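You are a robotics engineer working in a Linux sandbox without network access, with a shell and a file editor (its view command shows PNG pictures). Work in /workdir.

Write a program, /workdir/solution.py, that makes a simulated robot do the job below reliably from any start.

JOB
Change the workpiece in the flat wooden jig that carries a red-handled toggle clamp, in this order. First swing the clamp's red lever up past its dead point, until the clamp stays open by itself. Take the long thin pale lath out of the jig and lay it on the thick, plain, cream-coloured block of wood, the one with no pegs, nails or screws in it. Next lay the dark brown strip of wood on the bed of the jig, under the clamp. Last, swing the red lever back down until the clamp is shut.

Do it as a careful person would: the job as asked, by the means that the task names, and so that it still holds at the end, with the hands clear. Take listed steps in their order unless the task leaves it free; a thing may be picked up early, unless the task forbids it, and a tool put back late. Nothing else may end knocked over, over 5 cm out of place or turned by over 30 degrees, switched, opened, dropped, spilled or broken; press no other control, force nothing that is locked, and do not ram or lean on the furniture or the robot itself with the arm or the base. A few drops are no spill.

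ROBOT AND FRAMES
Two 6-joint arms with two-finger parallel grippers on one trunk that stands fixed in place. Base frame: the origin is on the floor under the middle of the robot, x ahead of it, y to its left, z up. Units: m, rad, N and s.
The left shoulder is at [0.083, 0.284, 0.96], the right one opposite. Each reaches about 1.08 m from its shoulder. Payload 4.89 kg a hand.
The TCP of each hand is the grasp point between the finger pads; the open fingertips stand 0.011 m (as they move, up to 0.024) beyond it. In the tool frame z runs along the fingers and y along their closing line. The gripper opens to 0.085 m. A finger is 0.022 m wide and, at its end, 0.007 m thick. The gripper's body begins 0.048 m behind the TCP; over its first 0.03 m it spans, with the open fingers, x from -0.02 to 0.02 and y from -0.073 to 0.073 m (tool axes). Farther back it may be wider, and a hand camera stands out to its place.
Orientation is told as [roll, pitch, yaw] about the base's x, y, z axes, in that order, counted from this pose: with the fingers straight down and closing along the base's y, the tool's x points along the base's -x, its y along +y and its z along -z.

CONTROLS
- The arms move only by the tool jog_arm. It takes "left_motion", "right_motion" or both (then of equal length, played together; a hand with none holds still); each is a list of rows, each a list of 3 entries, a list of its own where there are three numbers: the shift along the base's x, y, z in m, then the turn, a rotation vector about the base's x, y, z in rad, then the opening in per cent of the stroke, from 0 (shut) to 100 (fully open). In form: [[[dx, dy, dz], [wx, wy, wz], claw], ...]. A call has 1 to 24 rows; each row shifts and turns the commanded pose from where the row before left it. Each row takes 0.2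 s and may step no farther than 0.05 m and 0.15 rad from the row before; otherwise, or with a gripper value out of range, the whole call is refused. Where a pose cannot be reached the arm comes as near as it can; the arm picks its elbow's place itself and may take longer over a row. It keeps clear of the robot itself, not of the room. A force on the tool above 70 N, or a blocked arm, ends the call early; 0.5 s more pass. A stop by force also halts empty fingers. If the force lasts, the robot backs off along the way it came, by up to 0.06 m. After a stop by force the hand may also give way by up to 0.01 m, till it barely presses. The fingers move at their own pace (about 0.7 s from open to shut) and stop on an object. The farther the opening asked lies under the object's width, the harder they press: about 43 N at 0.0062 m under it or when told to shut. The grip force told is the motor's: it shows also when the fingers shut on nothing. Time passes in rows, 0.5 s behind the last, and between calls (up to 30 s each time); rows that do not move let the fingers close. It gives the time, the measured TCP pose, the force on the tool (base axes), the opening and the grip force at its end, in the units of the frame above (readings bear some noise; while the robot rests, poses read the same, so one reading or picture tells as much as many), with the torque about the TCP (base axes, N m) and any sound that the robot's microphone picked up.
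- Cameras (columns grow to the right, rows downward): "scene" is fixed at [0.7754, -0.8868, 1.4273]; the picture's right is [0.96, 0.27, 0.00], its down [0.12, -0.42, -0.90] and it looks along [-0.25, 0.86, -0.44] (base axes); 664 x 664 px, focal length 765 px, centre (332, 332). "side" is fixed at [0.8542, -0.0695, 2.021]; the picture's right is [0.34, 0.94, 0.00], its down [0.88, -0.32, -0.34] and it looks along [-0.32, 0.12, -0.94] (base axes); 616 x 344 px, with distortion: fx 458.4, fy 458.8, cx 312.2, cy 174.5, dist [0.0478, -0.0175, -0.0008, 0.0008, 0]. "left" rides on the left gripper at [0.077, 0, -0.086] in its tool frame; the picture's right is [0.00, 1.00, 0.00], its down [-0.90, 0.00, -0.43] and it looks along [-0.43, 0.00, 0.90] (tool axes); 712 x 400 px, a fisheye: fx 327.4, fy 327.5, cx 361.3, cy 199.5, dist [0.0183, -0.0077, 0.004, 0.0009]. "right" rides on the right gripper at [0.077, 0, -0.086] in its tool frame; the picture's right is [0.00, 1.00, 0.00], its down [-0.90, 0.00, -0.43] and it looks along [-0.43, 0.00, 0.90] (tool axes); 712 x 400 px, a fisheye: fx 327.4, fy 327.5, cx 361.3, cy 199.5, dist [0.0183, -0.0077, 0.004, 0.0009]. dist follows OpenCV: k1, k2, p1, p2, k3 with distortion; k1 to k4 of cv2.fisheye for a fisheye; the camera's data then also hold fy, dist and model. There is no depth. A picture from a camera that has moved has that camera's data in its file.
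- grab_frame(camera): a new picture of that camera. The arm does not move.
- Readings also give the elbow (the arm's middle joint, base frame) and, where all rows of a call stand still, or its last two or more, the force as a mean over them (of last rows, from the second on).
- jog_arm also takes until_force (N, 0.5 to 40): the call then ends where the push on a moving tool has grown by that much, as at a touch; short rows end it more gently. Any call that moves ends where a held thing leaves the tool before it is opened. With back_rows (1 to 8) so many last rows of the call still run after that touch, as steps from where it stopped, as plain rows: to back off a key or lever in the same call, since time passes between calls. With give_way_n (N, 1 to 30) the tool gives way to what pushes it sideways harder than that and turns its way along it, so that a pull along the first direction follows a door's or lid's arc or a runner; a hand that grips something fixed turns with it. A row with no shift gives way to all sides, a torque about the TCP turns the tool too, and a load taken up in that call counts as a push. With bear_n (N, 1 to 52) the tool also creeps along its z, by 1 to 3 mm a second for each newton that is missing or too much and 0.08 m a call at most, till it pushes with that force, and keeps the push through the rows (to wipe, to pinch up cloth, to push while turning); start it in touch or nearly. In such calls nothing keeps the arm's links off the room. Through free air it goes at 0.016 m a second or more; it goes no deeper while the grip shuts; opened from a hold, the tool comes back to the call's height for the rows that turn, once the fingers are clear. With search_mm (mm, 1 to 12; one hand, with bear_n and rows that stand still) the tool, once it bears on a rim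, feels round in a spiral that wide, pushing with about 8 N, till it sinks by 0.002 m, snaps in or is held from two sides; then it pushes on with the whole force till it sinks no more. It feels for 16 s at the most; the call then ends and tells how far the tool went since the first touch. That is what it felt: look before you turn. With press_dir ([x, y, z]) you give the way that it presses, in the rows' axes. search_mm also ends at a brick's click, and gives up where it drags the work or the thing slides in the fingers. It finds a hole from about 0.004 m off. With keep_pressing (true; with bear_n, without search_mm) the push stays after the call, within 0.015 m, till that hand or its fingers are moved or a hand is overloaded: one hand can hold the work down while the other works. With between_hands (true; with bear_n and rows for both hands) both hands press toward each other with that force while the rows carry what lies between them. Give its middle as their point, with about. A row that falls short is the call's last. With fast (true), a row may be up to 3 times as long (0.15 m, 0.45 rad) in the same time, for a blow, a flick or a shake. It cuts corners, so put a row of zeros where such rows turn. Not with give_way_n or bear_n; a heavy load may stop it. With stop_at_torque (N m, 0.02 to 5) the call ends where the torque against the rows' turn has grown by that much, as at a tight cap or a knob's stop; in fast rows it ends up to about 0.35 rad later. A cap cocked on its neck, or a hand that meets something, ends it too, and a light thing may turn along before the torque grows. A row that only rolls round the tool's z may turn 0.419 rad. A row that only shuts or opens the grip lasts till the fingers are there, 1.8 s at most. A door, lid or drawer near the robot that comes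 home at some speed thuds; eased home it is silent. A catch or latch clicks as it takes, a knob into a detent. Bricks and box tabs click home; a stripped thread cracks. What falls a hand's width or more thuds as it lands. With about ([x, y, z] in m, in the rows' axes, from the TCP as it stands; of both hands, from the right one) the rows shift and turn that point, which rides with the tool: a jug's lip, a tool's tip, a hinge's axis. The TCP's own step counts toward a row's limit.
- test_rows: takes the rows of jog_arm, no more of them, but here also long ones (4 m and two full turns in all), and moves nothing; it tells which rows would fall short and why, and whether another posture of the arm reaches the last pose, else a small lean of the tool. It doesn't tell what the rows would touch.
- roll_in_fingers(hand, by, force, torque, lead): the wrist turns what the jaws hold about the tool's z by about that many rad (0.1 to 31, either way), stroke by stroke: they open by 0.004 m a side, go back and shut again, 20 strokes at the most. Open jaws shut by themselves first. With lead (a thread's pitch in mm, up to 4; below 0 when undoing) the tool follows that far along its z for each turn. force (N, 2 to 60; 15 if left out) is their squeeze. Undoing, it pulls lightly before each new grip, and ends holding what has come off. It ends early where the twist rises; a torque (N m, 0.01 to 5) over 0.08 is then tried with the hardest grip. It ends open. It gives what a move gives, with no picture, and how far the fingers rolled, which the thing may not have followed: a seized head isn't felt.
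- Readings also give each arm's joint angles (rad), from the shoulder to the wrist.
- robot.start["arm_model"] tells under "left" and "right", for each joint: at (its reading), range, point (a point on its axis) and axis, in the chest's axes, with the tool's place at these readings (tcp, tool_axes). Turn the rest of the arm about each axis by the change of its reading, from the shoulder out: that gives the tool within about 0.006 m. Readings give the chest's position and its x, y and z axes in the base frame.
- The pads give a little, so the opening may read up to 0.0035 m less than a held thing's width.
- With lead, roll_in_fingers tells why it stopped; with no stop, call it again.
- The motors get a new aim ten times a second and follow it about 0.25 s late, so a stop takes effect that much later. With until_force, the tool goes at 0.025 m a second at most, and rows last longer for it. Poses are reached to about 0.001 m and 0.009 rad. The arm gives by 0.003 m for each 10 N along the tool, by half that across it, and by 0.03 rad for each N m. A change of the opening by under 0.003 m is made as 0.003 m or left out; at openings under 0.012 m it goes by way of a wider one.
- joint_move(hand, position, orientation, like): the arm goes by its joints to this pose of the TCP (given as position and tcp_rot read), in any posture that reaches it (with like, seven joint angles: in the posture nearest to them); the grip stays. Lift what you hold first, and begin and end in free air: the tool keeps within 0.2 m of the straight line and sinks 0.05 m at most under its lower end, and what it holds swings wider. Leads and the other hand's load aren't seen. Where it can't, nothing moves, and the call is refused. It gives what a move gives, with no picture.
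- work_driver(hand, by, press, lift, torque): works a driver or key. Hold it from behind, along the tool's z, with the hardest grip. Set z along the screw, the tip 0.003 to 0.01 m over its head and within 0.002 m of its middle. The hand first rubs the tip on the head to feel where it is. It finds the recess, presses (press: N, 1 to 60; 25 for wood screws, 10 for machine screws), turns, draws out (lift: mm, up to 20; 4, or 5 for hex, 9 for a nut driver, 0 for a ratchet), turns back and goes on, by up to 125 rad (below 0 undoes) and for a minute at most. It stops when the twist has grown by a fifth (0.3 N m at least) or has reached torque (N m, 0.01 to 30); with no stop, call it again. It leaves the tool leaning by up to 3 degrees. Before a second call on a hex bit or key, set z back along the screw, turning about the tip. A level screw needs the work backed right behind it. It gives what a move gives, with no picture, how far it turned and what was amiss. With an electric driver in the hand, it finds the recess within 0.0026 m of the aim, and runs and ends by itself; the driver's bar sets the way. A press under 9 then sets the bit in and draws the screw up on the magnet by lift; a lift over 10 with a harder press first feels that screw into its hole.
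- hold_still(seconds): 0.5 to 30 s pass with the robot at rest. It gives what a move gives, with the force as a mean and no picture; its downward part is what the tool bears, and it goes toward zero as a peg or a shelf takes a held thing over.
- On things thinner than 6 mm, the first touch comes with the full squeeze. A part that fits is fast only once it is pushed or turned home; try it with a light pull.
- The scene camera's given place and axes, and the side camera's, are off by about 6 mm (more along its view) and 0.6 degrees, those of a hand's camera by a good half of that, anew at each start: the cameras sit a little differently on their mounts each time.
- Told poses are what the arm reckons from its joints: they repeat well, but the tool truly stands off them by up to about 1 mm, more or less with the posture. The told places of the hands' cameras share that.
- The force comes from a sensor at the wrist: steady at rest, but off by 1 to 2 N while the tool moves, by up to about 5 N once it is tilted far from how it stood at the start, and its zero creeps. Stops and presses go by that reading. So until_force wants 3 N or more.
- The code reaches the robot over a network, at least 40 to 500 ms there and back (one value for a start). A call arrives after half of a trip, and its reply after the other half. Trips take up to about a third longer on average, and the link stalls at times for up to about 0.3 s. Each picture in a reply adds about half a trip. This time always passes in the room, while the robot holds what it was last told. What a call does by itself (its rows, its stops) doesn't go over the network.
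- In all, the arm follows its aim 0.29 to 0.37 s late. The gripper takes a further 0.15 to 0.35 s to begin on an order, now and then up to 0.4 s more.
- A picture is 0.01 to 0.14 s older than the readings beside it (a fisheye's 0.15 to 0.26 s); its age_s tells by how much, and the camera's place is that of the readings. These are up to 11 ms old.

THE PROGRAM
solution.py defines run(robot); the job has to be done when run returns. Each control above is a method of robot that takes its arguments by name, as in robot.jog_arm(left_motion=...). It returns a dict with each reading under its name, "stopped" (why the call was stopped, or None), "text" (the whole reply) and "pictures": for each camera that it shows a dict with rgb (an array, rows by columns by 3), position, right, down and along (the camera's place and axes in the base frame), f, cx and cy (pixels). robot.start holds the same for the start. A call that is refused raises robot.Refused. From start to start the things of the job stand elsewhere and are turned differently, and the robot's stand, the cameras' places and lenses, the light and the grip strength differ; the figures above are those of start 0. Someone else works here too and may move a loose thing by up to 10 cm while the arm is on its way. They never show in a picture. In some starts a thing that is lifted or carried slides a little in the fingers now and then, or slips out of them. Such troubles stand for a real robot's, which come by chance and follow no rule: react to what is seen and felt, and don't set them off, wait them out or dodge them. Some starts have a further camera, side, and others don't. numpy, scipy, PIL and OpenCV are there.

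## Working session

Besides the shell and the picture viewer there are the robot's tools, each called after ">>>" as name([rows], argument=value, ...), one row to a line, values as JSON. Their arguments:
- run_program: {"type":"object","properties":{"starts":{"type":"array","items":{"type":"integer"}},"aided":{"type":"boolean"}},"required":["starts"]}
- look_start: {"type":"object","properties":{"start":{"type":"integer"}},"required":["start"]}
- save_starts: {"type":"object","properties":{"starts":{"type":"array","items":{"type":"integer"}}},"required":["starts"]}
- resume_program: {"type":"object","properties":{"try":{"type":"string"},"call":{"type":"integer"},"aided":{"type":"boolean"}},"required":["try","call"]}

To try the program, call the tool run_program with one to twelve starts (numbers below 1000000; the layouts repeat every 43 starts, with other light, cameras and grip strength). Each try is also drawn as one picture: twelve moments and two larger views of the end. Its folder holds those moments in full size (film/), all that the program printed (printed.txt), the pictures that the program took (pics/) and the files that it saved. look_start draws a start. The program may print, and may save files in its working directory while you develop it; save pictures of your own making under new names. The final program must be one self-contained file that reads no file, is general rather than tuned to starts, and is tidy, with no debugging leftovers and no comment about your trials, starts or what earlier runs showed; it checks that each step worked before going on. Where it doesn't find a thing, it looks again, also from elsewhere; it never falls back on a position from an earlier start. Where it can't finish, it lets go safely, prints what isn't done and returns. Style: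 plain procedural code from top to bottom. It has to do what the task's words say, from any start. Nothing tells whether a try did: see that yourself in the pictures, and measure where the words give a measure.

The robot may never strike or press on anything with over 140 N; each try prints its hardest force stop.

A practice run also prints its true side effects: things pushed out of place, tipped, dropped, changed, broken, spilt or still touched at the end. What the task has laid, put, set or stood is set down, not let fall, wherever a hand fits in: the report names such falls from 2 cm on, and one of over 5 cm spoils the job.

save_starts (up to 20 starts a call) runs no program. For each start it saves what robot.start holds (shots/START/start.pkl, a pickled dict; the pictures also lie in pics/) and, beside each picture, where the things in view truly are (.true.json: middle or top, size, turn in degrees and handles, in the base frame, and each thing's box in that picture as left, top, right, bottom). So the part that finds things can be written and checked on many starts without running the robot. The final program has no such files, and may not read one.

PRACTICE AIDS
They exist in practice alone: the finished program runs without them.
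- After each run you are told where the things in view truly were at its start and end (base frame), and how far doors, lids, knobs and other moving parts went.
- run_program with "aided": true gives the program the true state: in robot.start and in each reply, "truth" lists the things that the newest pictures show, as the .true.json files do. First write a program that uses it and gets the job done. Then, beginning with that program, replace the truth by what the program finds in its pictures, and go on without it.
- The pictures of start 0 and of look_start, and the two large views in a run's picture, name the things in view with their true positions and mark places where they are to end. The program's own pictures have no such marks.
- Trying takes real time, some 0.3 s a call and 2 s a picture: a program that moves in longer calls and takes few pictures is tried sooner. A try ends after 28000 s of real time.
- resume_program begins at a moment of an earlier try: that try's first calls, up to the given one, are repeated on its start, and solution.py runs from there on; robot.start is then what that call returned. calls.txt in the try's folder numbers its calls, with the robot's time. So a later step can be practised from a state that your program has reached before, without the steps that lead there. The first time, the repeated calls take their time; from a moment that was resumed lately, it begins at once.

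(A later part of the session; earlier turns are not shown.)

```bash
cd /workdir && ls && cat part1.py
```

```text
cal.pkl
devtail.py
ds.py
head_explore.py
lg.sh
lg2.sh
lib_dev.py
part1.py
part1_v1.py
part2.py
part2_v1.py
pics
pool.pkl
runs
shots
solution.py
start0
t1.py
t10.py
t11.py
t12.py
t13.py
t14.py
t2.py
t3.py
t4.py
t5.py
t6.py
t7.py
t8.py
t9.py
vis.py
"""Change the workpiece in the toggle-clamp jig: open, lath onto the block, strip in, shut."""
import itertools
from types import SimpleNamespace

import cv2
import numpy as np
from scipy.optimize import least_squares
from scipy.spatial.transform import Rotation

# Loose things: length, width and height, and the colour relative to the bench top
# as log ratios (brightness, red over green, green over blue) with their leeway.
LATH = SimpleNamespace(name="lath", size=(0.36, 0.04, 0.02),
                       tint=(-0.25, 0.05, 0.1), leeway=(0.5, 0.08, 0.1))
STRIP = SimpleNamespace(name="strip", size=(0.239, 0.032, 0.022),
                        tint=(-0.8, 0.12, -0.02), leeway=(0.55, 0.12, 0.16))
BLOCK = SimpleNamespace(name="block", size=(0.28, 0.08, 0.035),
                        tint=(-0.02, -0.01, 0.0), leeway=(0.35, 0.08, 0.09))
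HANDLE = SimpleNamespace(name="handle", size=(0.09, 0.022, 0.016),
                         tint=(-0.77, 0.86, 0.0), leeway=(0.8, 0.45, 0.4))

# The jig's own frame: the origin is on the bench under the lever's pivot, and x runs
# from the shut handle toward the pivot. A part is (x0, x1, y0, y1, height of its top).
BASE = (-0.17, 0.03, -0.25, 0.09, 0.018)
FENCE = (-0.045, -0.02, -0.25, 0.09, 0.046)
GUIDE = (-0.11, -0.021, -0.19, -0.13, 0.062)
GRIP = (-0.181, -0.091, -0.011, 0.011, 0.094)
SHUT_CLAMP = (-0.181, 0.0, -0.011, 0.011, 0.1)
PIVOT = np.array([0.0, 0.0, 0.076])
HANDLE_MIDDLE = np.array([-0.136, 0.0, 0.015])    # from the pivot, with the clamp shut
LEVER_OPEN = np.radians(80)

# Places in that frame for the middle of a carried piece.
BED = (-0.083, -0.072)    # under the clamp's pad, with the hand between the guide and the clamp
FRONT = -0.143            # x on the base, before the guide
CORRIDOR = -0.158         # x at which the hand passes the open clamp
LANE = -0.21              # x on the bench, with room for a finger beside the base
LANE_END = 0.125          # y at which a piece can turn round the base's corner

# The hand, in the tool frame.
DOWN = np.diag([-1.0, 1.0, -1.0])
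CAMERA_AT = np.array([0.077, 0.0, -0.086])
CAMERA_AXES = np.array([[0, 1, 0], [-0.902, 0, -0.431], [-0.431, 0, 0.902]]).T
STROKE = 0.085
FINGERTIP = 0.0235    # beyond the TCP, with the fingers round a piece
UP = np.array([0.0, 0.0, 1.0])

# Hand poses (x, y, z, yaw, pitch) out of the way, and for a first look over the bench.
PARK = {"left": np.array([0.38, 0.45, 1.22, 0, 0]), "right": np.array([0.38, -0.45, 1.22, 0, 0])}
SURVEY = {"left": [(0.54, 0.3, 1.2, 0, 0), (0.58, 0.15, 1.12, 0, -0.4), (0.68, 0.16, 1.18, -1.57, 0),
                   (0.62, 0.02, 1.16, 0, 0.25), (0.68, 0.1, 1.12, 1.57, 0)],
          "right": [(0.52, -0.3, 1.2, 0, 0), (0.52, -0.15, 1.12, 0, -0.4), (0.6, -0.1, 1.18, -1.57, 0),
                    (0.58, -0.05, 1.16, 0, 0.25), (0.6, -0.28, 1.12, 1.57, 0)]}
OTHER = {"left": "right", "right": "left"}
BENCH_AREA = (0.67, 0.05), (0.27, 0.6)    # middle and half size

UNSEEN = 0.25     # the score of an edge that no view shows
FOUND = 0.23      # the least likeness at which a thing counts as seen
UNMOVED = 0.42    # the least score of its outline at which it counts as still in its place
TRIES = 9


class Unfinished(Exception):
    """A step of the job cannot be done."""


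# ---------------------------------------------------------------- geometry

def turn(x=0.0, y=0.0, z=0.0):
    return Rotation.from_rotvec([x, y, z]).as_matrix()


def heading(yaw):
    return np.array([np.cos(yaw), np.sin(yaw), 0.0])


def off_line(yaw, other):
    """The smaller signed angle from the line with direction `other` to the one with `yaw`."""
    return (yaw - other + np.pi / 2) % np.pi - np.pi / 2


def from_frame(pose, points):
    """Base-frame places of points given in a pose's frame; a pose is x, y, z, yaw, pitch."""
    return pose[:3] + np.asarray(points) @ (turn(z=pose[3]) @ turn(y=pose[4])).T


def into_frame(pose, points):
    return (np.asarray(points) - pose[:3]) @ turn(z=pose[3]) @ turn(y=pose[4])


# ---------------------------------------------------------------- hand cameras

def mounted(picture, mount):
    """The picture with its camera's place and axes, corrected by the mount's error."""
    axes = np.array([picture["right"], picture["down"], picture["along"]]).T
    return dict(picture, place=picture["position"] + axes @ mount[:3],
                axes=axes @ turn(*mount[3:]))


def lens(view, angle):
    """The fisheye's picture radius, in focal lengths, over the angle from its axis."""
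    return np.polyval([*view["dist"][::-1], 1.0], angle * angle)


def to_pixels(view, points):
    q = (points - view["place"]) @ view["axes"]
    across = np.maximum(np.hypot(q[..., 0], q[..., 1]), 1e-9)
    angle = np.arctan2(across, q[..., 2])
    scale = angle * lens(view, angle) / across
    return np.stack([view["cx"] + view["f"] * scale * q[..., 0],
                     view["cy"] + view["fy"] * scale * q[..., 1]], -1).astype(np.float32)


def pixel_rays(view):
    """Each pixel's line of sight in the camera's axes."""
    row, column = np.indices(view["rgb"].shape[:2], np.float32)
    a, b = (column - view["cx"]) / view["f"], (row - view["cy"]) / view["fy"]
    radius = np.maximum(np.hypot(a, b), 1e-9)
    angle = radius / lens(view, radius)
    return np.stack([a / radius * np.sin(angle), b / radius * np.sin(angle), np.cos(angle)], -1)


def clear_pixels(rays, opening, held):
    """Where the picture shows the room, and not the fingers or the thing they hold."""
    clear = rays[..., 2] > 0.5
    rays = rays @ CAMERA_AXES.T
    for face in (0.016, -0.016):
        way = (face - CAMERA_AT[0]) / np.minimum(rays[..., 0], -1e-6)
        y, z = np.abs(way * rays[..., 1]), CAMERA_AT[2] + way * rays[..., 2]
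        clear &= ~((z < 0.035 - 0.13 * opening) & (y < 0.1)
                   & ((y > opening / 2 - 0.009) | (z < -0.03)))
    if held:
        clear &= np.abs(rays[..., 1]) * 0.09 > (opening / 2 + 0.009) * rays[..., 2]
    return clear


def make_view(picture, mount, opening=STROKE, held=False):
    """Adds the log colours relative to the lit bench top, NaN where the room is hidden."""
    view = mounted(picture, mount)
    rays = pixel_rays(view)
    clear = clear_pixels(rays, opening, held)
    log = np.log(cv2.GaussianBlur(picture["rgb"].astype(np.float32), (0, 0), 0.7) + 8)
    wood = clear & (log[..., 0] > log[..., 1]) & (log[..., 1] > log[..., 2] + 0.08)
    wood = log[wood if wood.any() else clear]
    log -= np.median(wood[wood.sum(1) >= np.percentile(wood.sum(1), 55)], axis=0)
    log[~clear] = np.nan
    return dict(view, log=log, rays=rays @ view["axes"].T)


def hits(place, rays, pose, size):
    """Which rays from that place meet a box; its pose is that of the middle of its top face."""
    start = into_frame(pose, place) + size[2] / 2 * UP
    rays = into_frame(pose, rays + pose[:3]) + 1e-9
    a, b = ((side * np.array(size) / 2 - start) / rays for side in (-1, 1))
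    return np.maximum(a, b).min(-1) > np.maximum(np.minimum(a, b).max(-1), 0)


def blanked(view, pose, size):
    """The view without what a box hides."""
    hidden = hits(view["place"], view["rays"], pose, np.add(size, (0.008, 0.008, 0)))
    return dict(view, log=np.where(hidden[..., None], np.float32(np.nan), view["log"]))


def without_part(view, jig, part, depth):
    """The view without what a part of the jig hides, down to that depth under its top."""
    x0, x1, y0, y1, top = part
    return blanked(view, np.r_[from_frame(jig, ((x0 + x1) / 2, (y0 + y1) / 2, top)), jig[3:]],
                   (x1 - x0, y1 - y0, depth))


def sample(view, points):
    """The view's log colours at base-frame points, an array of three or more dimensions."""
    pixels = to_pixels(view, points).reshape(len(points), -1, 2)
    colours = cv2.remap(view["log"], pixels, None, cv2.INTER_LINEAR, borderValue=(np.nan,) * 3)
    return colours.reshape(points.shape)


def level_grid(middle, half, z, step):
    x, y = (middle[i] + np.arange(-half[i], half[i], step) for i in (0, 1))
    return np.stack(np.meshgrid(x, y, [z], indexing="ij"), -1)[:, :, 0]


def mean_seen(values, axis):
    """The mean of what isn't NaN, and zero where all is."""
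    return np.nansum(values, axis) / np.maximum(np.isfinite(values).sum(axis), 1)


def features(picture, z):
    """Bearings in the camera's axes, and descriptors, of the picture's spots as seen from above."""
    view = make_view(picture, np.zeros(6))
    step = 0.001
    grid = level_grid(view["place"], (0.36, 0.42), z, step)
    top = sample(view, grid).mean(-1)
    seen = cv2.erode(np.isfinite(top).astype(np.uint8), np.ones((15, 15)))
    grey = np.clip(190 + 130 * np.nan_to_num(top), 0, 255).astype(np.uint8)
    sift = cv2.SIFT_create(nfeatures=2500, contrastThreshold=0.008, edgeThreshold=7, sigma=2.2)
    spots = [cv2.KeyPoint(*k.pt, k.size, 0, 0, k.octave)
             for k in {k.pt: k for k in sift.detect(grey, seen)}.values()]
    spots, descriptors = sift.compute(grey, spots)
    rays = grid[0, 0] + step * np.array([[k.pt[1], k.pt[0], 0] for k in spots]) - view["place"]
    return rays @ view["axes"] / np.linalg.norm(rays, axis=1)[:, None], descriptors


def calibrate(pictures):
    """The mount error that makes a hand camera's pictures agree, and the bench's height.

    Returns None if the pictures share too few spots."""
    level = np.mean([p["position"][2] for p in pictures]) - 0.35
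    found = [features(p, level) for p in pictures]
    matches = [(i, j, found[i][0][best.queryIdx], found[j][0][best.trainIdx])
               for i, j in itertools.combinations(range(len(pictures)), 2)
               for best, second in cv2.BFMatcher().knnMatch(found[i][1], found[j][1], k=2)
               if best.distance < 0.8 * second.distance]
    if not matches:
        return None
    first, other, ray_a, ray_b = map(np.array, zip(*matches))

    def crossings(mount):
        views = [mounted(p, mount) for p in pictures]
        places, axes = np.array([v["place"] for v in views]), np.array([v["axes"] for v in views])
        a, b = np.einsum("nij,nj->ni", axes[first], ray_a), np.einsum("nij,nj->ni", axes[other], ray_b)
        normal, between = np.cross(a, b), places[other] - places[first]
        sine = np.maximum(np.linalg.norm(normal, axis=1), 1e-6)
        way = (np.cross(between, b) * normal).sum(1) / sine ** 2
        return (between * normal).sum(1) / sine, way, places[first, 2] + way * a[:, 2]

    gap, way, _ = crossings(np.zeros(6))
    keep = (np.abs(gap) < 0.025) & (way > 0.15) & (way < 0.7)
    usual = np.array([0.004] * 3 + [0.007] * 3)
    error = np.zeros(6)
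    for loss in ("soft_l1", "cauchy"):
        error = least_squares(lambda e: np.r_[crossings(e * usual)[0][keep] / way[keep] / 0.002, e],
                              error, loss=loss).x
    gap, _, z = crossings(error * usual)
    z = z[keep & (np.abs(gap) < 0.0015)]
    if len(z) < 60:
        return None
    commonest = z[np.argmax((np.abs(z[:, None] - z) < 0.003).sum(1))]
    return error * usual, np.median(z[np.abs(z - commonest) < 0.005])


# ---------------------------------------------------------------- finding things
# A thing's pose is that of the middle of its top face, with x along its length.

def tint_mismatch(colours, thing):
    """From 0 for the thing's own colour to 1 for quite another."""
    red, green, blue = np.moveaxis(colours, -1, 0)
    tint = np.stack([(red + green + blue) / 3, red - green, green - blue], -1)
    square = (((tint - thing.tint) / thing.leeway) ** 2).sum(-1)
    return square / (1 + square)


def rough_poses(views, thing, middle, half, z, count=4):
    """The likeliest poses at which a plain top face of the thing's size and colour lies at z."""
    step = 0.0025
    length, width = thing.size[:2]
    grid = level_grid(middle, np.add(half, length / 2), z, step)
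    layers = []
    for view in views:
        top = sample(view, grid)
        dx, dy = (cv2.Sobel(top, -1, *order, scale=1 / 8) for order in ((0, 1), (1, 0)))
        xx, yy, xy = (dx * dx).sum(-1), (dy * dy).sum(-1), (dx * dy).sum(-1)
        square = xx + yy + 1e-9
        edge = np.sqrt(square) / (np.sqrt(square) + 0.04)
        layers.append([edge * (xx - yy) / square, edge * 2 * xy / square,
                       1 - 0.5 * edge - 0.6 * tint_mismatch(top, thing)])
    cosine, sine, plain = mean_seen(np.array(layers), 0).astype(np.float32)

    n = int(np.hypot(length, width) / 2 / step) + 2
    x, y = (np.indices((2 * n + 1, 2 * n + 1)) - n) * step
    yaws = np.arange(0, np.pi, min(0.012 / length, 0.1))
    scores = []
    for yaw in yaws:
        along = np.abs(x * np.cos(yaw) + y * np.sin(yaw)) - length / 2
        across = np.abs(y * np.cos(yaw) - x * np.sin(yaw)) - width / 2
        ends, sides = (np.abs(along) < step) & (across < 0), (np.abs(across) < step) & (along < 0)
        inside = (along < -2 * step) & (across < -2 * step)
        outline = 0.3 * ends / ends.sum() - 0.7 * sides / sides.sum()
        aligned = cosine * np.cos(2 * yaw) + sine * np.sin(2 * yaw)
        scores.append(sum(cv2.filter2D(layer, cv2.CV_32F, kernel, borderType=cv2.BORDER_CONSTANT)
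                          for layer, kernel in ((aligned, outline), (plain, inside / inside.sum()))))
    best, best_yaw = np.max(scores, 0), yaws[np.argmax(scores, 0)]
    best[np.any(np.abs(grid[..., :2] - middle[:2]) > half, -1)] = -np.inf
    poses = []
    for _ in range(count):
        cell = np.unravel_index(np.argmax(best), best.shape)
        poses.append(np.array([*grid[cell], best_yaw[cell], 0.0]))
        best[np.linalg.norm(grid - grid[cell], axis=-1) < 0.015] = -np.inf
    return poses


def box_edges(size, top=(0, 0, 0), ends=3.0, span=0.045):
    """Short pieces of a box's top and foot edges: points, outward normal, is foot, weight."""
    pieces = []
    for axis, side, drop in itertools.product((0, 1), (-1, 1), {0, size[2]}):
        count = max(1, round(size[axis] / span))
        points = np.zeros((count * 6, 3))
        points[:, axis] = np.linspace(-0.5, 0.5, count * 6) * (size[axis] - 0.008)
        points[:, 1 - axis] = side * size[1 - axis] / 2
        points[:, 2] = -drop
        weight = (0.5 if drop else 1.0) * (ends if axis else 1.0) / np.sqrt(count)
        pieces += [(piece + top, side * np.eye(3)[1 - axis], drop > 0, weight)
                   for piece in points.reshape(count, 6, 3)]
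    return pieces


def edge_steps(views, edges, poses, gap, thing):
    """For each pose and piece of edge, from 0 to 1, how clear a step of colour the views show there.

    With a thing, a top edge counts only as far as it has that thing's colour on its inside."""
    points, normals, foot, _ = map(np.array, zip(*edges))
    turns = Rotation.from_euler("ZY", poses[:, 3:]).as_matrix().transpose(0, 2, 1)
    points = points @ turns[:, None] + poses[:, None, None, :3]
    normals = (normals @ turns)[:, :, None]
    steps = []
    for view in views:
        inside, inner, outer, outside = (sample(view, points + offset * normals).mean(2)
                                         for offset in (-0.005, -gap, gap, 0.005))
        step = np.sqrt(np.linalg.norm(outer - inner, axis=-1) * np.linalg.norm(outside - inside, axis=-1))
        step /= step + 0.15
        if thing:
            step *= np.where(foot, 0.8, 1 - tint_mismatch(inside, thing))
        step[foot & (((view["place"] - points) * normals).sum(-1)[..., 0] < 0)] = np.nan
        steps.append(step)
    return np.where(np.isfinite(steps).any(0), mean_seen(np.array(steps), 0), np.nan)


def edge_scores(views, edges, poses, gap=0.0012, thing=None):
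    """For each pose, the geometric mean of its edges' steps, so that a missing edge costs much."""
    _, _, foot, weight = map(np.array, zip(*edges))
    steps = edge_steps(views, edges, poses, gap, thing)
    weight = weight * (np.isfinite(steps) | ~foot)
    return np.exp((np.log(np.nan_to_num(steps, nan=UNSEEN) + 0.02) * weight).sum(1) / weight.sum(1)) - 0.02


def fit_edges(views, edges, pose, thing=None, tilted=False):
    """Shifts and turns the pose to where its edges fit best; `tilted` frees height and pitch."""
    radius = max(np.linalg.norm(piece[0][0, :2]) for piece in edges)
    free = (-1, 0, 1)
    rise = free if tilted else (0,)
    moves = np.array(list(itertools.product(free, free, rise, free, rise))) / [1, 1, 1, radius, radius]
    for stride, gap in ((0.003, 0.003), (0.0015, 0.002), (0.0006, 0.0012)):
        for _ in range(8):
            poses = pose + stride * moves
            best = np.argmax(edge_scores(views, edges, poses, gap, thing))
            pose = poses[best]
            if not moves[best].any():
                break
    return pose


def fit_thing(views, thing, pose, tilted=False):
    """The best pose of the thing near this one, or along its length from it, and its likeness."""
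    edges = box_edges(thing.size)
    pose = fit_edges(views, edges, pose, thing, tilted)
    slid = np.tile(pose, (81, 1))
    slid[:, :3] = from_frame(pose, np.outer(np.linspace(-0.1, 0.1, 81), (1, 0, 0)))
    pose = slid[np.argmax(edge_scores(views, edges, slid, 0.002, thing))]
    pose = fit_edges(views, edges, pose, thing, tilted)
    return pose, likeness(views, thing, pose)


def likeness(views, thing, pose):
    """How much the views look like the thing at this pose: its edges, less any wrong colour."""
    face = from_frame(pose, level_grid((0, 0), np.multiply(thing.size, 0.4), 0, 0.005))
    wrong = np.array([tint_mismatch(sample(view, face), thing) for view in views])
    wrong = np.nanmean(wrong) if np.isfinite(wrong).any() else 1.0
    return edge_scores(views, box_edges(thing.size), pose[None], thing=thing)[0] - 0.2 * wrong


def candidates(views, thing, middle, half, floors):
    """Fits of the thing, lying at one of these heights with its middle in that area."""
    return [fit_thing(views, thing, rough) for floor in floors
            for rough in rough_poses(views, thing, middle, half, floor + thing.size[2])]


def best_fit(fits):
    return max(fits, key=lambda fit: fit[1])


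def outline_shows(view, thing, pose):
    """How clearly the view shows the thing's edges, as far as it can see them, right at this pose."""
    edges = box_edges(thing.size, span=0.015)
    poses = np.array([np.r_[from_frame(pose, (x, y, 0)), pose[3] + yaw, pose[4]]
                      for x in np.linspace(-0.004, 0.004, 5) for y in np.linspace(-0.003, 0.003, 7)
                      for yaw in (-0.012, 0, 0.012)])
    steps = np.sqrt(edge_steps([view], edges, poses, 0.0012, thing)
                    * edge_steps([view], edges, poses, 0.0012, None))
    weight = np.isfinite(steps) * [edge[3] for edge in edges]
    return np.exp(np.nansum(np.log(steps + 0.02) * weight, 1) / np.maximum(weight.sum(1), 1e-6)).max()


def find_jig(views, middle, half, bench):
    """The jig's frame, from its shut red handle and the edges of its parts, and their fit."""
    edges = [piece for x0, x1, y0, y1, top in (BASE, FENCE, GUIDE, GRIP)
             for piece in box_edges((x1 - x0, y1 - y0, 0), ((x0 + x1) / 2, (y0 + y1) / 2, top), 1.0)]
    frames = []
    for handle in rough_poses(views, HANDLE, middle, half, bench + GRIP[4], count=1):
        handle = fit_edges(views, box_edges((*HANDLE.size[:2], 0)), handle)
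        for yaw, error in itertools.product((handle[3], handle[3] - np.pi), np.linspace(-0.09, 0.09, 7)):
            origin = handle[:2] - HANDLE_MIDDLE[0] * heading(yaw + error)[:2]
            frames.append(fit_edges(views, edges, np.r_[origin, bench, yaw + error, 0.0]))
    scores = edge_scores(views, edges, np.array(frames))
    return frames[np.argmax(scores)], scores.max()


def lever_angle(view, jig):
    """The angle at which the handle's outline covers the most red, or None if it covers little."""
    angles = np.radians(np.arange(-4, 88, 0.5))
    red = view["log"][::3, ::3, 0] - view["log"][::3, ::3, 1] > 0.3
    cover = []
    for angle in angles:
        top = from_frame(jig, PIVOT + turn(y=angle) @ (HANDLE_MIDDLE + HANDLE.size[2] / 2 * UP))
        outline = hits(view["place"], view["rays"][::3, ::3], np.r_[top, jig[3], angle], HANDLE.size)
        cover.append(red[outline].sum() / max(outline.sum(), 1))
    return angles[np.argmax(cover)] if max(cover) > 0.5 else None
```

```bash
cd /workdir && cat part2.py; cat devtail.py; cat lg.sh lg2.sh
```

```text
# ---------------------------------------------------------------- moving the hands
# A hand's pose is x, y, z, yaw, pitch of its TCP. Its frame has z back along the fingers and
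# the camera on the -x side, so a pitch below zero points the fingers away from the camera.

def tool_axes(pose):
    return turn(z=pose[3]) @ turn(y=pose[4]) @ DOWN


def hand_pose(rig, hand):
    _, pitch, yaw = rig.now[hand + "_tcp_rot"]
    return np.array([*rig.now[hand + "_position"], yaw, pitch])


def shifted(pose, shift):
    return np.r_[pose[:3] + shift, pose[3:]]


def in_jig(rig, x, y, height, yaw=np.pi / 2):
    return np.r_[from_frame(rig.jig, (x, y, height)), rig.jig[3] + yaw, 0]


def rows_through(rig, hand, stops, pace):
    """Rows that lead the hand through these poses, with at most `pace` metres in each."""
    here = hand_pose(rig, hand)
    axes = Rotation.from_euler("xyz", rig.now[hand + "_tcp_rot"]).as_matrix() @ DOWN
    claw = 100 * rig.opening[hand] / STROKE
    rows = []
    for stop in stops:
        way = stop - here
        count = max(np.linalg.norm(way[:3]) / pace, np.linalg.norm(way[3:]) / (3 * pace), 1)
        for pose in np.linspace(here, stop, int(np.ceil(count)) + 1)[1:]:
            swing = Rotation.from_matrix(tool_axes(pose) @ axes.T).as_rotvec()
            rows.append([(pose - here)[:3].tolist(), swing.tolist(), claw])
            here, axes = pose, tool_axes(pose)
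    return rows


def move(rig, hand, *stops, pace=0.04, **limits):
    """Moves the hand through the poses; tells whether it got there without a stop."""
    rows = rows_through(rig, hand, stops, pace)
    for first in range(0, len(rows), 24):
        rig.now = rig.robot.jog_arm(**{hand + "_motion": rows[first:first + 24]}, **limits)
        if rig.now["stopped"]:
            return False
    return True


def in_reach(rig, hand, *stops):
    reply = rig.robot.test_rows(**{hand + "_motion": rows_through(rig, hand, stops, 0.5)})
    return "fall short" not in reply["text"]


def set_fingers(rig, hand, opening):
    rig.opening[hand] = opening
    move(rig, hand, hand_pose(rig, hand))


def holds(rig, hand, thing):
    return rig.opening[hand] == 0 and abs(rig.now[hand + "_opening"] - thing.size[1]) < 0.005


def clear_of_jig(rig, pose):
    """The pose moved up and toward the robot, into the space where the hands travel freely."""
    x, y, z = into_frame(rig.jig, pose[:3])
    return np.r_[from_frame(rig.jig, (min(x, -0.14), y, max(z, 0.18))), pose[3:]]


def park(rig, hand):
    if np.linalg.norm(hand_pose(rig, hand)[:3] - PARK[hand][:3]) > 0.03:
        move(rig, hand, PARK[hand])


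def travel(rig, hand, pose):
    """Takes the empty hand to rest at a pose in free space, with the other hand out of its way."""
    park(rig, OTHER[hand])
    move(rig, hand, pose, pose, pose)


def lower_to_touch(rig, hand):
    """Lowers the hand till what it holds is borne, or its fingertips are at the bench."""
    here = hand_pose(rig, hand)
    move(rig, hand, np.r_[here[:2], rig.jig[2] + FINGERTIP - 0.003, here[3:]], pace=0.0018, until_force=4)


def let_go(rig, hand, width):
    """Sets down what the hand holds, opens it round that width, and leaves the work."""
    if rig.opening[hand] == 0 and rig.now[hand + "_opening"] > 0.01:
        lower_to_touch(rig, hand)
    set_fingers(rig, hand, width + 0.014)
    above = shifted(hand_pose(rig, hand), 0.035 * UP)
    move(rig, hand, above, pace=0.012)
    move(rig, hand, clear_of_jig(rig, above), pace=0.03)


# ---------------------------------------------------------------- looking

def snapshot(rig, hand):
    return rig.robot.grab_frame(camera=hand)["pictures"][hand]


def view_now(rig, hand):
    opening = rig.now[hand + "_opening"]
    return make_view(snapshot(rig, hand), rig.mount[hand], opening, rig.opening[hand] == 0)


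def without_jig(rig, view):
    """The view without what the guide hides, and the clamp when it is shut."""
    view = without_part(view, rig.jig, GUIDE, 0.012)
    return without_part(view, rig.jig, SHUT_CLAMP, 0.058) if rig.lever < LEVER_OPEN / 4 else view


def viewpoint(target, yaw, pitch, distance):
    """The hand pose whose camera has the target at that distance, well clear of the fingers."""
    offset = distance * np.array([-0.22, 0, 0.975]) - CAMERA_AT @ DOWN
    return np.r_[from_frame(np.r_[target, yaw, pitch], offset), yaw, pitch]


def survey(rig, hand, shift):
    """Pictures the bench from five sides and calibrates the hand's camera on them.

    Returns the views and the bench's height, or None."""
    rig.opening[hand] = STROKE
    pictures = []
    for pose in SURVEY[hand]:
        travel(rig, hand, shifted(np.array(pose), shift))
        pictures.append(snapshot(rig, hand))
    result = calibrate(pictures)
    if not result:
        return None
    rig.mount[hand], bench = result
    return [make_view(picture, rig.mount[hand]) for picture in pictures], bench


def look_at(rig, target, spread=0.07, distance=0.27):
    """Two fresh views of a place on the bench, by the nearer hand."""
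    hand = "left" if target[1] > -0.05 else "right"
    rig.opening[hand] = STROKE
    views = []
    for side, pitch in ((1, -0.2), (-1, 0.1)):
        aim = target + side * spread * heading(rig.jig[3] + np.pi / 2)
        travel(rig, hand, clear_of_jig(rig, viewpoint(aim, rig.jig[3], pitch, distance)))
        views.append(view_now(rig, hand))
    return views


def find_everything(rig):
    """Finds the jig, and where about the loose things lie; looks again from elsewhere if need be."""
    for shift in ((0, 0, 0), (-0.04, -0.08, 0.02), (0.02, 0.06, 0.04)):
        left, right = survey(rig, "left", shift), survey(rig, "right", shift)
        if not (left and right):
            continue
        bench = (left[1] + right[1]) / 2
        rig.jig, fit = find_jig(left[0], *BENCH_AREA, bench)
        note("rough jig", rig.jig, fit)
        if fit < FOUND:
            continue
        close = look_at(rig, in_jig(rig, -0.085, -0.06, BASE[4])[:3])
        rig.jig, fit = find_jig(left[0] + close, rig.jig, (0.2, 0.2), bench)
        note("jig", rig.jig, fit, left[1], right[1], rig.mount)
        block = best_fit(candidates(left[0] + right[0], BLOCK, *BENCH_AREA, [bench]))
        strip = best_fit(candidates(left[0] + close, STRIP, *BENCH_AREA, [bench]))
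        note("found", *block, *strip)
        if min(block[1], strip[1]) > FOUND:
            rig.block, rig.strip = block[0], strip[0]
            rig.lath = in_jig(rig, -0.085, -0.06, BASE[4] + LATH.size[2])
            return
    raise Unfinished("the jig, the block or the strip is not to be seen")


def over_block(rig, place, margin=0.0):
    return np.all(np.abs(into_frame(rig.block, place)[:2]) < np.divide(BLOCK.size[:2], 2) + margin)


def sunk_in_base(rig, thing, pose):
    x, y, z = into_frame(rig.jig, pose[:3])
    return BASE[0] < x < BASE[1] and BASE[2] < y < BASE[3] and z - thing.size[2] < BASE[4] - 0.005


def locate(rig, thing, last):
    """Finds the thing anew: where it was last, then round there, then from farther off."""
    for half, spread, distance, enough in ((0.13, 0.07, 0.27, FOUND + 0.04), (0.2, 0.14, 0.31, FOUND + 0.02),
                                           (0.4, 0.25, 0.38, FOUND)):
        views = [without_jig(rig, view) for view in look_at(rig, last[:3], spread, distance)]
        floors = [rig.jig[2]]
        if thing is BLOCK:
            views = [blanked(view, rig.lath, LATH.size) for view in views]
        else:
            floors += [rig.jig[2] + BASE[4]] + [rig.block[2]] * int(over_block(rig, last[:3], half))
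        fits = [fit_thing(views, thing, last)] + candidates(views, thing, last, (half, half), floors)
        fits = [fit for fit in fits if not sunk_in_base(rig, thing, fit[0])] or [(last, 0.0)]
        if thing is not BLOCK:
            leading = sorted(fits, key=lambda fit: fit[1])[-3:]
            tilted = [fit_thing(views, thing, pose, tilted=True) for pose, _ in leading]
            fits += [(pose, score - 0.05) for pose, score in tilted]
        pose, score = best_fit(fits)
        note("locate", thing.name, pose, score, "next", max([f[1] for f in fits if np.linalg.norm(f[0][:3] - pose[:3]) > 0.012], default=0))
        if score > enough:
            return pose
    raise Unfinished(f"the {thing.name} is not to be seen")


def still_there(rig, hand, thing, pose):
    """A last look by the working hand. A pose that it doubted, but that was found again, is trusted."""
    doubted = rig.doubted.get(thing.name)
    if doubted is not None and np.linalg.norm(doubted[:3] - pose[:3]) < 0.005:
        return True
    shows = outline_shows(without_jig(rig, view_now(rig, hand)), thing, pose)
    note("moved?", thing.name, shows)
    if shows < UNMOVED:
        rig.doubted[thing.name] = pose
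    return shows >= UNMOVED


# ---------------------------------------------------------------- the lever

def measure_lever(rig):
    rig.opening["left"] = STROKE
    middle = from_frame(rig.jig, (-0.08, 0, 0.16))
    for yaw in (-1.2, -0.8, 0.6):
        travel(rig, "left", viewpoint(middle, rig.jig[3] + yaw, -0.5, 0.33))
        angle = lever_angle(view_now(rig, "left"), rig.jig)
        note("lever", angle and np.degrees(angle))
        if angle is not None:
            return angle
    raise Unfinished("the red handle is not to be seen")


def backed_off(pose, distance):
    return np.r_[from_frame(pose, (0, 0, distance)), pose[3:]]


def swing_lever(rig, start, end):
    """Takes the handle between the pads and leads it along its arc; it turns between their tips."""
    pitch = -0.7
    tips = turn(y=start) @ (-0.15, 0, 0.015) - turn(y=pitch) @ (0, 0, 0.015)
    arc = [backed_off(np.r_[from_frame(rig.jig, PIVOT + turn(y=swung) @ tips), rig.jig[3], pitch], 0.02)
           for swung in np.linspace(0, end - start, 24)]
    rig.opening["left"] = 0.048
    travel(rig, "left", backed_off(arc[0], 0.15))
    move(rig, "left", backed_off(arc[0], 0.045))
    if move(rig, "left", arc[0], pace=0.005, until_force=10):
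        set_fingers(rig, "left", 0)
    if holds(rig, "left", HANDLE):
        move(rig, "left", *arc[1:])
    set_fingers(rig, "left", 0.048)
    move(rig, "left", backed_off(hand_pose(rig, "left"), 0.15), pace=0.025)


def set_lever(rig, goal):
    """Swings the lever till it is seen to stay at the goal with the hand off it."""
    for attempt in range(4):
        beyond = np.radians(1.5 + 2 * attempt) * np.sign(goal - rig.lever)
        swing_lever(rig, rig.lever, goal + beyond)
        rig.lever = measure_lever(rig)
        if rig.lever > goal - np.radians(6) if goal else rig.lever < np.radians(1.5):
            return
    raise Unfinished(f"the lever stays at {np.degrees(rig.lever):.0f} degrees")


# ---------------------------------------------------------------- taking and carrying
# A grip tells the hand, the thing, how far from its middle it is held (along), how far the
# hand leans along it (lean), and by how much the fingers stop short of its floor (short).

def outline_in_jig(rig, thing, pose):
    """The x and y, in the jig's frame, of points along the thing's two long sides."""
    length, width, _ = thing.size
    points = [(x, y, 0) for x in np.linspace(-length / 2, length / 2, 25) for y in (-width / 2, width / 2)]
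    return into_frame(rig.jig, from_frame(pose, points))[:, :2].T


def facing(rig, pose, yaw):
    """The same pose, told from the end that brings its yaw in the jig's frame nearest to this one."""
    yaw = rig.jig[3] + yaw + off_line(pose[3], rig.jig[3] + yaw)
    return np.r_[pose[:3], yaw, pose[4] * np.sign(np.cos(yaw - pose[3]))]


def hand_on(grip, pose):
    """The hand's pose when the gripped thing is at this one."""
    rise = FINGERTIP + 0.002 + 0.011 * abs(grip.lean) + grip.short - grip.thing.size[2]
    return np.r_[from_frame(pose, (grip.along, 0, rise)), pose[3], pose[4] - grip.lean]


def choose_grip(rig, thing, pose, goal, hands):
    """A grip by the first hand, and with the least lean, that reaches the thing and its goal."""
    x, y, _ = into_frame(rig.jig, pose[:3])
    if x > CORRIDOR and BASE[2] < y < 0.06:
        along = np.clip(np.clip(y, -0.095, -0.068) - y, -0.09, 0.09)
    else:
        along = (0, 0, -0.07, 0.07)[rig.blocked % 4]
    for lean, hand in itertools.product((0, 0.12, 0.24, 0.34), hands):
        grip = SimpleNamespace(hand=hand, thing=thing, along=along, short=0.0,
                               lean=lean if hand == "right" else -lean)
        park(rig, OTHER[hand])
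        if in_reach(rig, hand, *(shifted(hand_on(grip, p), (0.008, 0, 0.035)) for p in (pose, goal))):
            note("grip", hand, grip.lean, along)
            return grip
    raise Unfinished(f"the {thing.name} is out of reach")


def take(rig, grip, pose):
    """Lowers the open fingers round the thing as far as they go and shuts them; tells if they have it."""
    hand, thing, down = grip.hand, grip.thing, hand_on(grip, pose)
    above = shifted(down, 0.04 * UP)
    entry = clear_of_jig(rig, above)
    rig.opening[hand] = thing.size[1] + 0.014
    travel(rig, hand, entry)
    move(rig, hand, 0.8 * above + 0.2 * entry, above, above, above, pace=0.025)
    if not still_there(rig, hand, thing, pose):
        return False
    if not move(rig, hand, down, pace=0.003, until_force=5):
        move(rig, hand, shifted(hand_pose(rig, hand), 0.0015 * UP))
        grip.short = max(hand_pose(rig, hand)[2] - down[2], 0)
        note("short", grip.short)
    if grip.short < thing.size[2] - 0.004:
        set_fingers(rig, hand, 0)
    rig.blocked = 0 if holds(rig, hand, thing) else rig.blocked + 1
    return holds(rig, hand, thing)


def carry(rig, grip, way, pace=0.015, **limits):
    """Leads the held thing through these poses; tells whether it got there in the hand."""
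    arrived = move(rig, grip.hand, *(hand_on(grip, pose) for pose in way), pace=pace, **limits)
    return arrived and holds(rig, grip.hand, grip.thing)


def release(rig, grip):
    """Sets the thing down, if it is still held, and lets go; returns about where it now lies."""
    here = hand_pose(rig, grip.hand)
    let_go(rig, grip.hand, grip.thing.size[1])
    middle = here[:3] - grip.along * heading(here[3])
    return np.r_[middle[:2], rig.jig[2] + BASE[4] + grip.thing.size[2], here[3], 0]


def way_out(rig, thing, pose, height):
    """Poses that take the thing out from under the guide, if it is there, and up to that height."""
    x, y = outline_in_jig(rig, thing, pose)
    way = [pose]
    if np.any((x > GUIDE[0] - 0.012) & (y < GUIDE[3] + 0.01) & (y > GUIDE[2] - 0.01)):
        pull = x[y > GUIDE[2] - 0.01].max() - GUIDE[0] + 0.014
        way += [shifted(pose, 0.004 * UP), shifted(pose, 0.004 * UP - pull * heading(rig.jig[3]))]
    top = max(rig.jig[2] + height + thing.size[2], pose[2] + 0.006)
    return way[1:] + [np.r_[way[-1][:2], top, pose[3], 0]]


# ---------------------------------------------------------------- the lath

def lath_on_block(rig):
    """Looks for the lath; tells whether it lies flat along the middle of the block."""
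    rig.lath = locate(rig, LATH, rig.lath)
    x, y, z = into_frame(rig.block, rig.lath[:3])
    return (abs(x) < 0.035 and abs(y) < 0.014 and abs(z - LATH.size[2]) < 0.007
            and abs(off_line(rig.lath[3], rig.block[3])) < 0.12)


def shift_lath(rig):
    """One go at carrying the lath onto the block; if that has moved, it goes back on the jig's base."""
    lath = facing(rig, rig.lath, 0.9)
    goal = shifted(facing(rig, rig.block, 0.9), LATH.size[2] * UP)
    grip = choose_grip(rig, LATH, lath, goal, ("right", "left"))
    height = BLOCK.size[2] + 0.016
    near_end = min(into_frame(rig.jig, goal[:3])[1] + BLOCK.size[0] / 2, BED[1])
    beside = in_jig(rig, CORRIDOR, near_end, height + LATH.size[2])
    back = in_jig(rig, FRONT, BED[1], height + LATH.size[2])
    if (take(rig, grip, lath) and carry(rig, grip, way_out(rig, LATH, lath, height), 0.008)
            and carry(rig, grip, [beside] * 3)):
        there = still_there(rig, grip.hand, BLOCK, rig.block)
        carry(rig, grip, [shifted(goal, 0.016 * UP) if there else back])
    rig.lath = release(rig, grip)


def lay_lath(rig):
    for _ in range(TRIES):
        if lath_on_block(rig):
            return
        if not (over_block(rig, rig.lath[:3]) and rig.lath[2] > rig.block[2] + 0.013):
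            rig.block = locate(rig, BLOCK, rig.block)
        shift_lath(rig)
    raise Unfinished("the lath does not come to lie on the block")


# ---------------------------------------------------------------- the strip

def strip_under_clamp(rig):
    """Looks for the strip; tells whether it lies flat along the bed, under the clamp's pad."""
    rig.strip = locate(rig, STRIP, rig.strip)
    x, y, z = into_frame(rig.jig, rig.strip[:3])
    return (abs(x - BED[0]) < 0.008 and abs(y - BED[1]) < 0.025
            and abs(z - BASE[4] - STRIP.size[2]) < 0.007
            and abs(off_line(rig.strip[3], rig.jig[3] + np.pi / 2)) < 0.1)


def shift_strip(rig):
    """One go at bringing the strip onto the bed, by way of the lane before the jig.

    It skims the bench as far as the lane. With a poor grip it is left there, to be taken anew."""
    x, y, z = into_frame(rig.jig, rig.strip[:3])
    on_bench = z < STRIP.size[2] + 0.005
    beside_jig = on_bench and y > BASE[3] and outline_in_jig(rig, STRIP, rig.strip)[0].max() > FRONT
    strip = facing(rig, rig.strip, 0 if beside_jig else np.pi / 2)
    skimming, lying, lifted = STRIP.size[2] + np.array([0.005, BASE[4], BASE[4] + 0.012])
    lane_y = np.clip(outline_in_jig(rig, LATH, rig.lath)[1].max() + 0.135, BED[1], LANE_END)
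    onto_base = [in_jig(rig, LANE, lane_y, lifted), in_jig(rig, CORRIDOR, lane_y, lifted),
                 in_jig(rig, CORRIDOR, min(lane_y, -0.04), lifted), in_jig(rig, FRONT, BED[1], lifted)]
    if beside_jig:
        way = [in_jig(rig, x, 0.16, skimming, 0), in_jig(rig, LANE, LANE_END, skimming, 0),
               in_jig(rig, LANE, LANE_END, skimming)]
    elif on_bench:
        way = [in_jig(rig, min(x, LANE), y, skimming, min(strip[3] - rig.jig[3], np.pi / 2)),
               in_jig(rig, min(x, LANE), min(y, LANE_END), skimming)]
    if on_bench:
        way = [shifted(strip, 0.005 * UP), *way, in_jig(rig, LANE, lane_y, skimming)]
    else:
        way = way_out(rig, STRIP, strip, BASE[4] + 0.012)
        way += [pose for pose in onto_base[2::-1] if x > CORRIDOR or pose is onto_base[0]]

    grip = choose_grip(rig, STRIP, strip, in_jig(rig, *BED, lying), ("left", "right"))
    if (take(rig, grip, strip) and carry(rig, grip, way) and grip.short < 0.011
            and abs(grip.along) < 0.015 and carry(rig, grip, onto_base, 0.01)):
        grip.along = 0.0
        lower_to_touch(rig, grip.hand)
        grip.short += hand_pose(rig, grip.hand)[2] - hand_on(grip, in_jig(rig, FRONT, BED[1], lying))[2]
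        note("short", grip.short)
        slide = [in_jig(rig, x, BED[1], lying + 0.004) for x in (FRONT, BED[0])]
        if holds(rig, grip.hand, STRIP):
            carry(rig, grip, slide, 0.005, until_force=15)
    rig.strip = release(rig, grip)


def lay_strip(rig):
    for _ in range(TRIES):
        if strip_under_clamp(rig):
            return
        shift_strip(rig)
    raise Unfinished("the strip does not come to lie under the clamp")


# ---------------------------------------------------------------- the job

def run(robot):
    rig = SimpleNamespace(robot=robot, now=robot.start, opening={"left": STROKE, "right": STROKE},
                          mount={}, doubted={}, blocked=0, lever=0.0)
    steps = ["opening the clamp", "laying the lath on the block",
             "laying the strip under the clamp", "shutting the clamp"]
    done = 0
    try:
        find_everything(rig)
        for _ in range(2):
            done = 0
            set_lever(rig, LEVER_OPEN)
            done = 1
            lay_lath(rig)
            done = 2
            lay_strip(rig)
            done = 3
            set_lever(rig, 0.0)
            if strip_under_clamp(rig) and lath_on_block(rig):
                break
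        else:
            done = 1
            raise Unfinished("the lath or the strip does not stay in its place")
        print("Done: the lath lies on the block and the strip is clamped.")
    except (Unfinished, robot.Refused) as trouble:
        for hand in OTHER:
            if rig.opening[hand] == 0:
                let_go(rig, hand, rig.now[hand + "_opening"])
        print(f"Not done: {', '.join(steps[done:])}; {trouble}.")
    for hand in OTHER:
        park(rig, hand)


# ---- development wrapper
import traceback, json
_LOG = []
_ST = {'n': 0, 'truth': {}}
def _fmt(a):
    if isinstance(a, np.ndarray): return '[' + ' '.join('%.4f' % v for v in a.ravel()) + ']'
    if isinstance(a, (float, np.floating)): return '%.3f' % a
    if isinstance(a, dict): return ' '.join(k + _fmt(v) for k, v in a.items())
    return str(a)
def note(*a):
    _LOG.append('  # ' + ' '.join(_fmt(x) for x in a))
class _Proxy:
    def __init__(s, r): s._r = r; s.start = r.start; s.Refused = r.Refused
    def __getattr__(s, name):
        def call(**kw):
            r = getattr(s._r, name)(**kw); _ST['n'] += 1
            h = 'left' if 'left_motion' in kw else 'right'
            if name == 'jog_arm':
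                rows = kw[h + '_motion']
                extra = [l for l in r['text'].split('\n') if not l.startswith(('left_', 'right_', 'chest', 'clock', 'left joints', 'right joints'))]
                _LOG.append('%d %.1f %s n%d c%.0f %s p%s r%s F%s T%s o%.4f g%.0f %s %s' % (_ST['n'], r['clock'], h[0], len(rows), rows[-1][2], {k: v for k, v in kw.items() if 'motion' not in k} or '', r[h + '_position'], r[h + '_tcp_rot'], r[h + '_force'], r[h + '_ft_torque'], r[h + '_opening'], r[h + '_finger_force'], 'STOP ' + r['stopped'] if r['stopped'] else '', extra or ''))
            elif name == 'test_rows': _LOG.append('%d test %s %s' % (_ST['n'], h, r['text'][:100]))
            else:
                _LOG.append('%d %s %s' % (_ST['n'], name, kw))
                for t in r.get('truth') or []:
                    if t['name'] in ('pine lath', 'maple rail', 'walnut offcut', 'toggle clamp lever'):
                        k = (t['centre'], t.get('yaw'), t.get('tilt'), t.get('now'))
                        if _ST['truth'].get(t['name']) != k: _ST['truth'][t['name']] = k; _LOG.append('  = %s %s' % (t['name'], k))
            return r
        return call
_run = run
def run(robot):
    try: _run(_Proxy(robot))
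    except Exception: _LOG.append(traceback.format_exc()); print(traceback.format_exc()[-600:])
    finally: open('log.txt', 'w').write('\n'.join(_LOG) + '\n')
#!/bin/bash
# compact view of a run's log
for r in "$@"; do echo "=== $r"; grep '#\|=\|STOP\|Error\|n23 c0' runs/$r/log.txt | sed 's/ T\[[^]]*\]//; s/STOP stopped in row/STOP/; s/the force on the tool changed.*/force/; s/the held thing left.*/LEFT/; s/ left\[.*//; s/ r\[[^]]*\]//; s/ 0.0000\]/]/g; s/, None//g; s/toggle clamp //; s/{.until_force.: \([0-9]*\)}/u\1/; s/(\(left\|right\) hand)//' | cut -c1-150; done
#!/bin/bash
for r in "$@"; do echo -n "$r: "; ./lg.sh $r | grep 'n23\|moved\|locate\|# jig\|grip\|short\|LEFT\|Error\|# lever' | sed 's/\[[-0-9. ]*\]//; s/  # //; s/[0-9]* [0-9.]* l n23 c0  p//; s/o0.02[0-9]* //; s/locate //; s/ next /\//; s/moved? /?/; s/  */ /g' | tr '\n' ';'; echo; done
```

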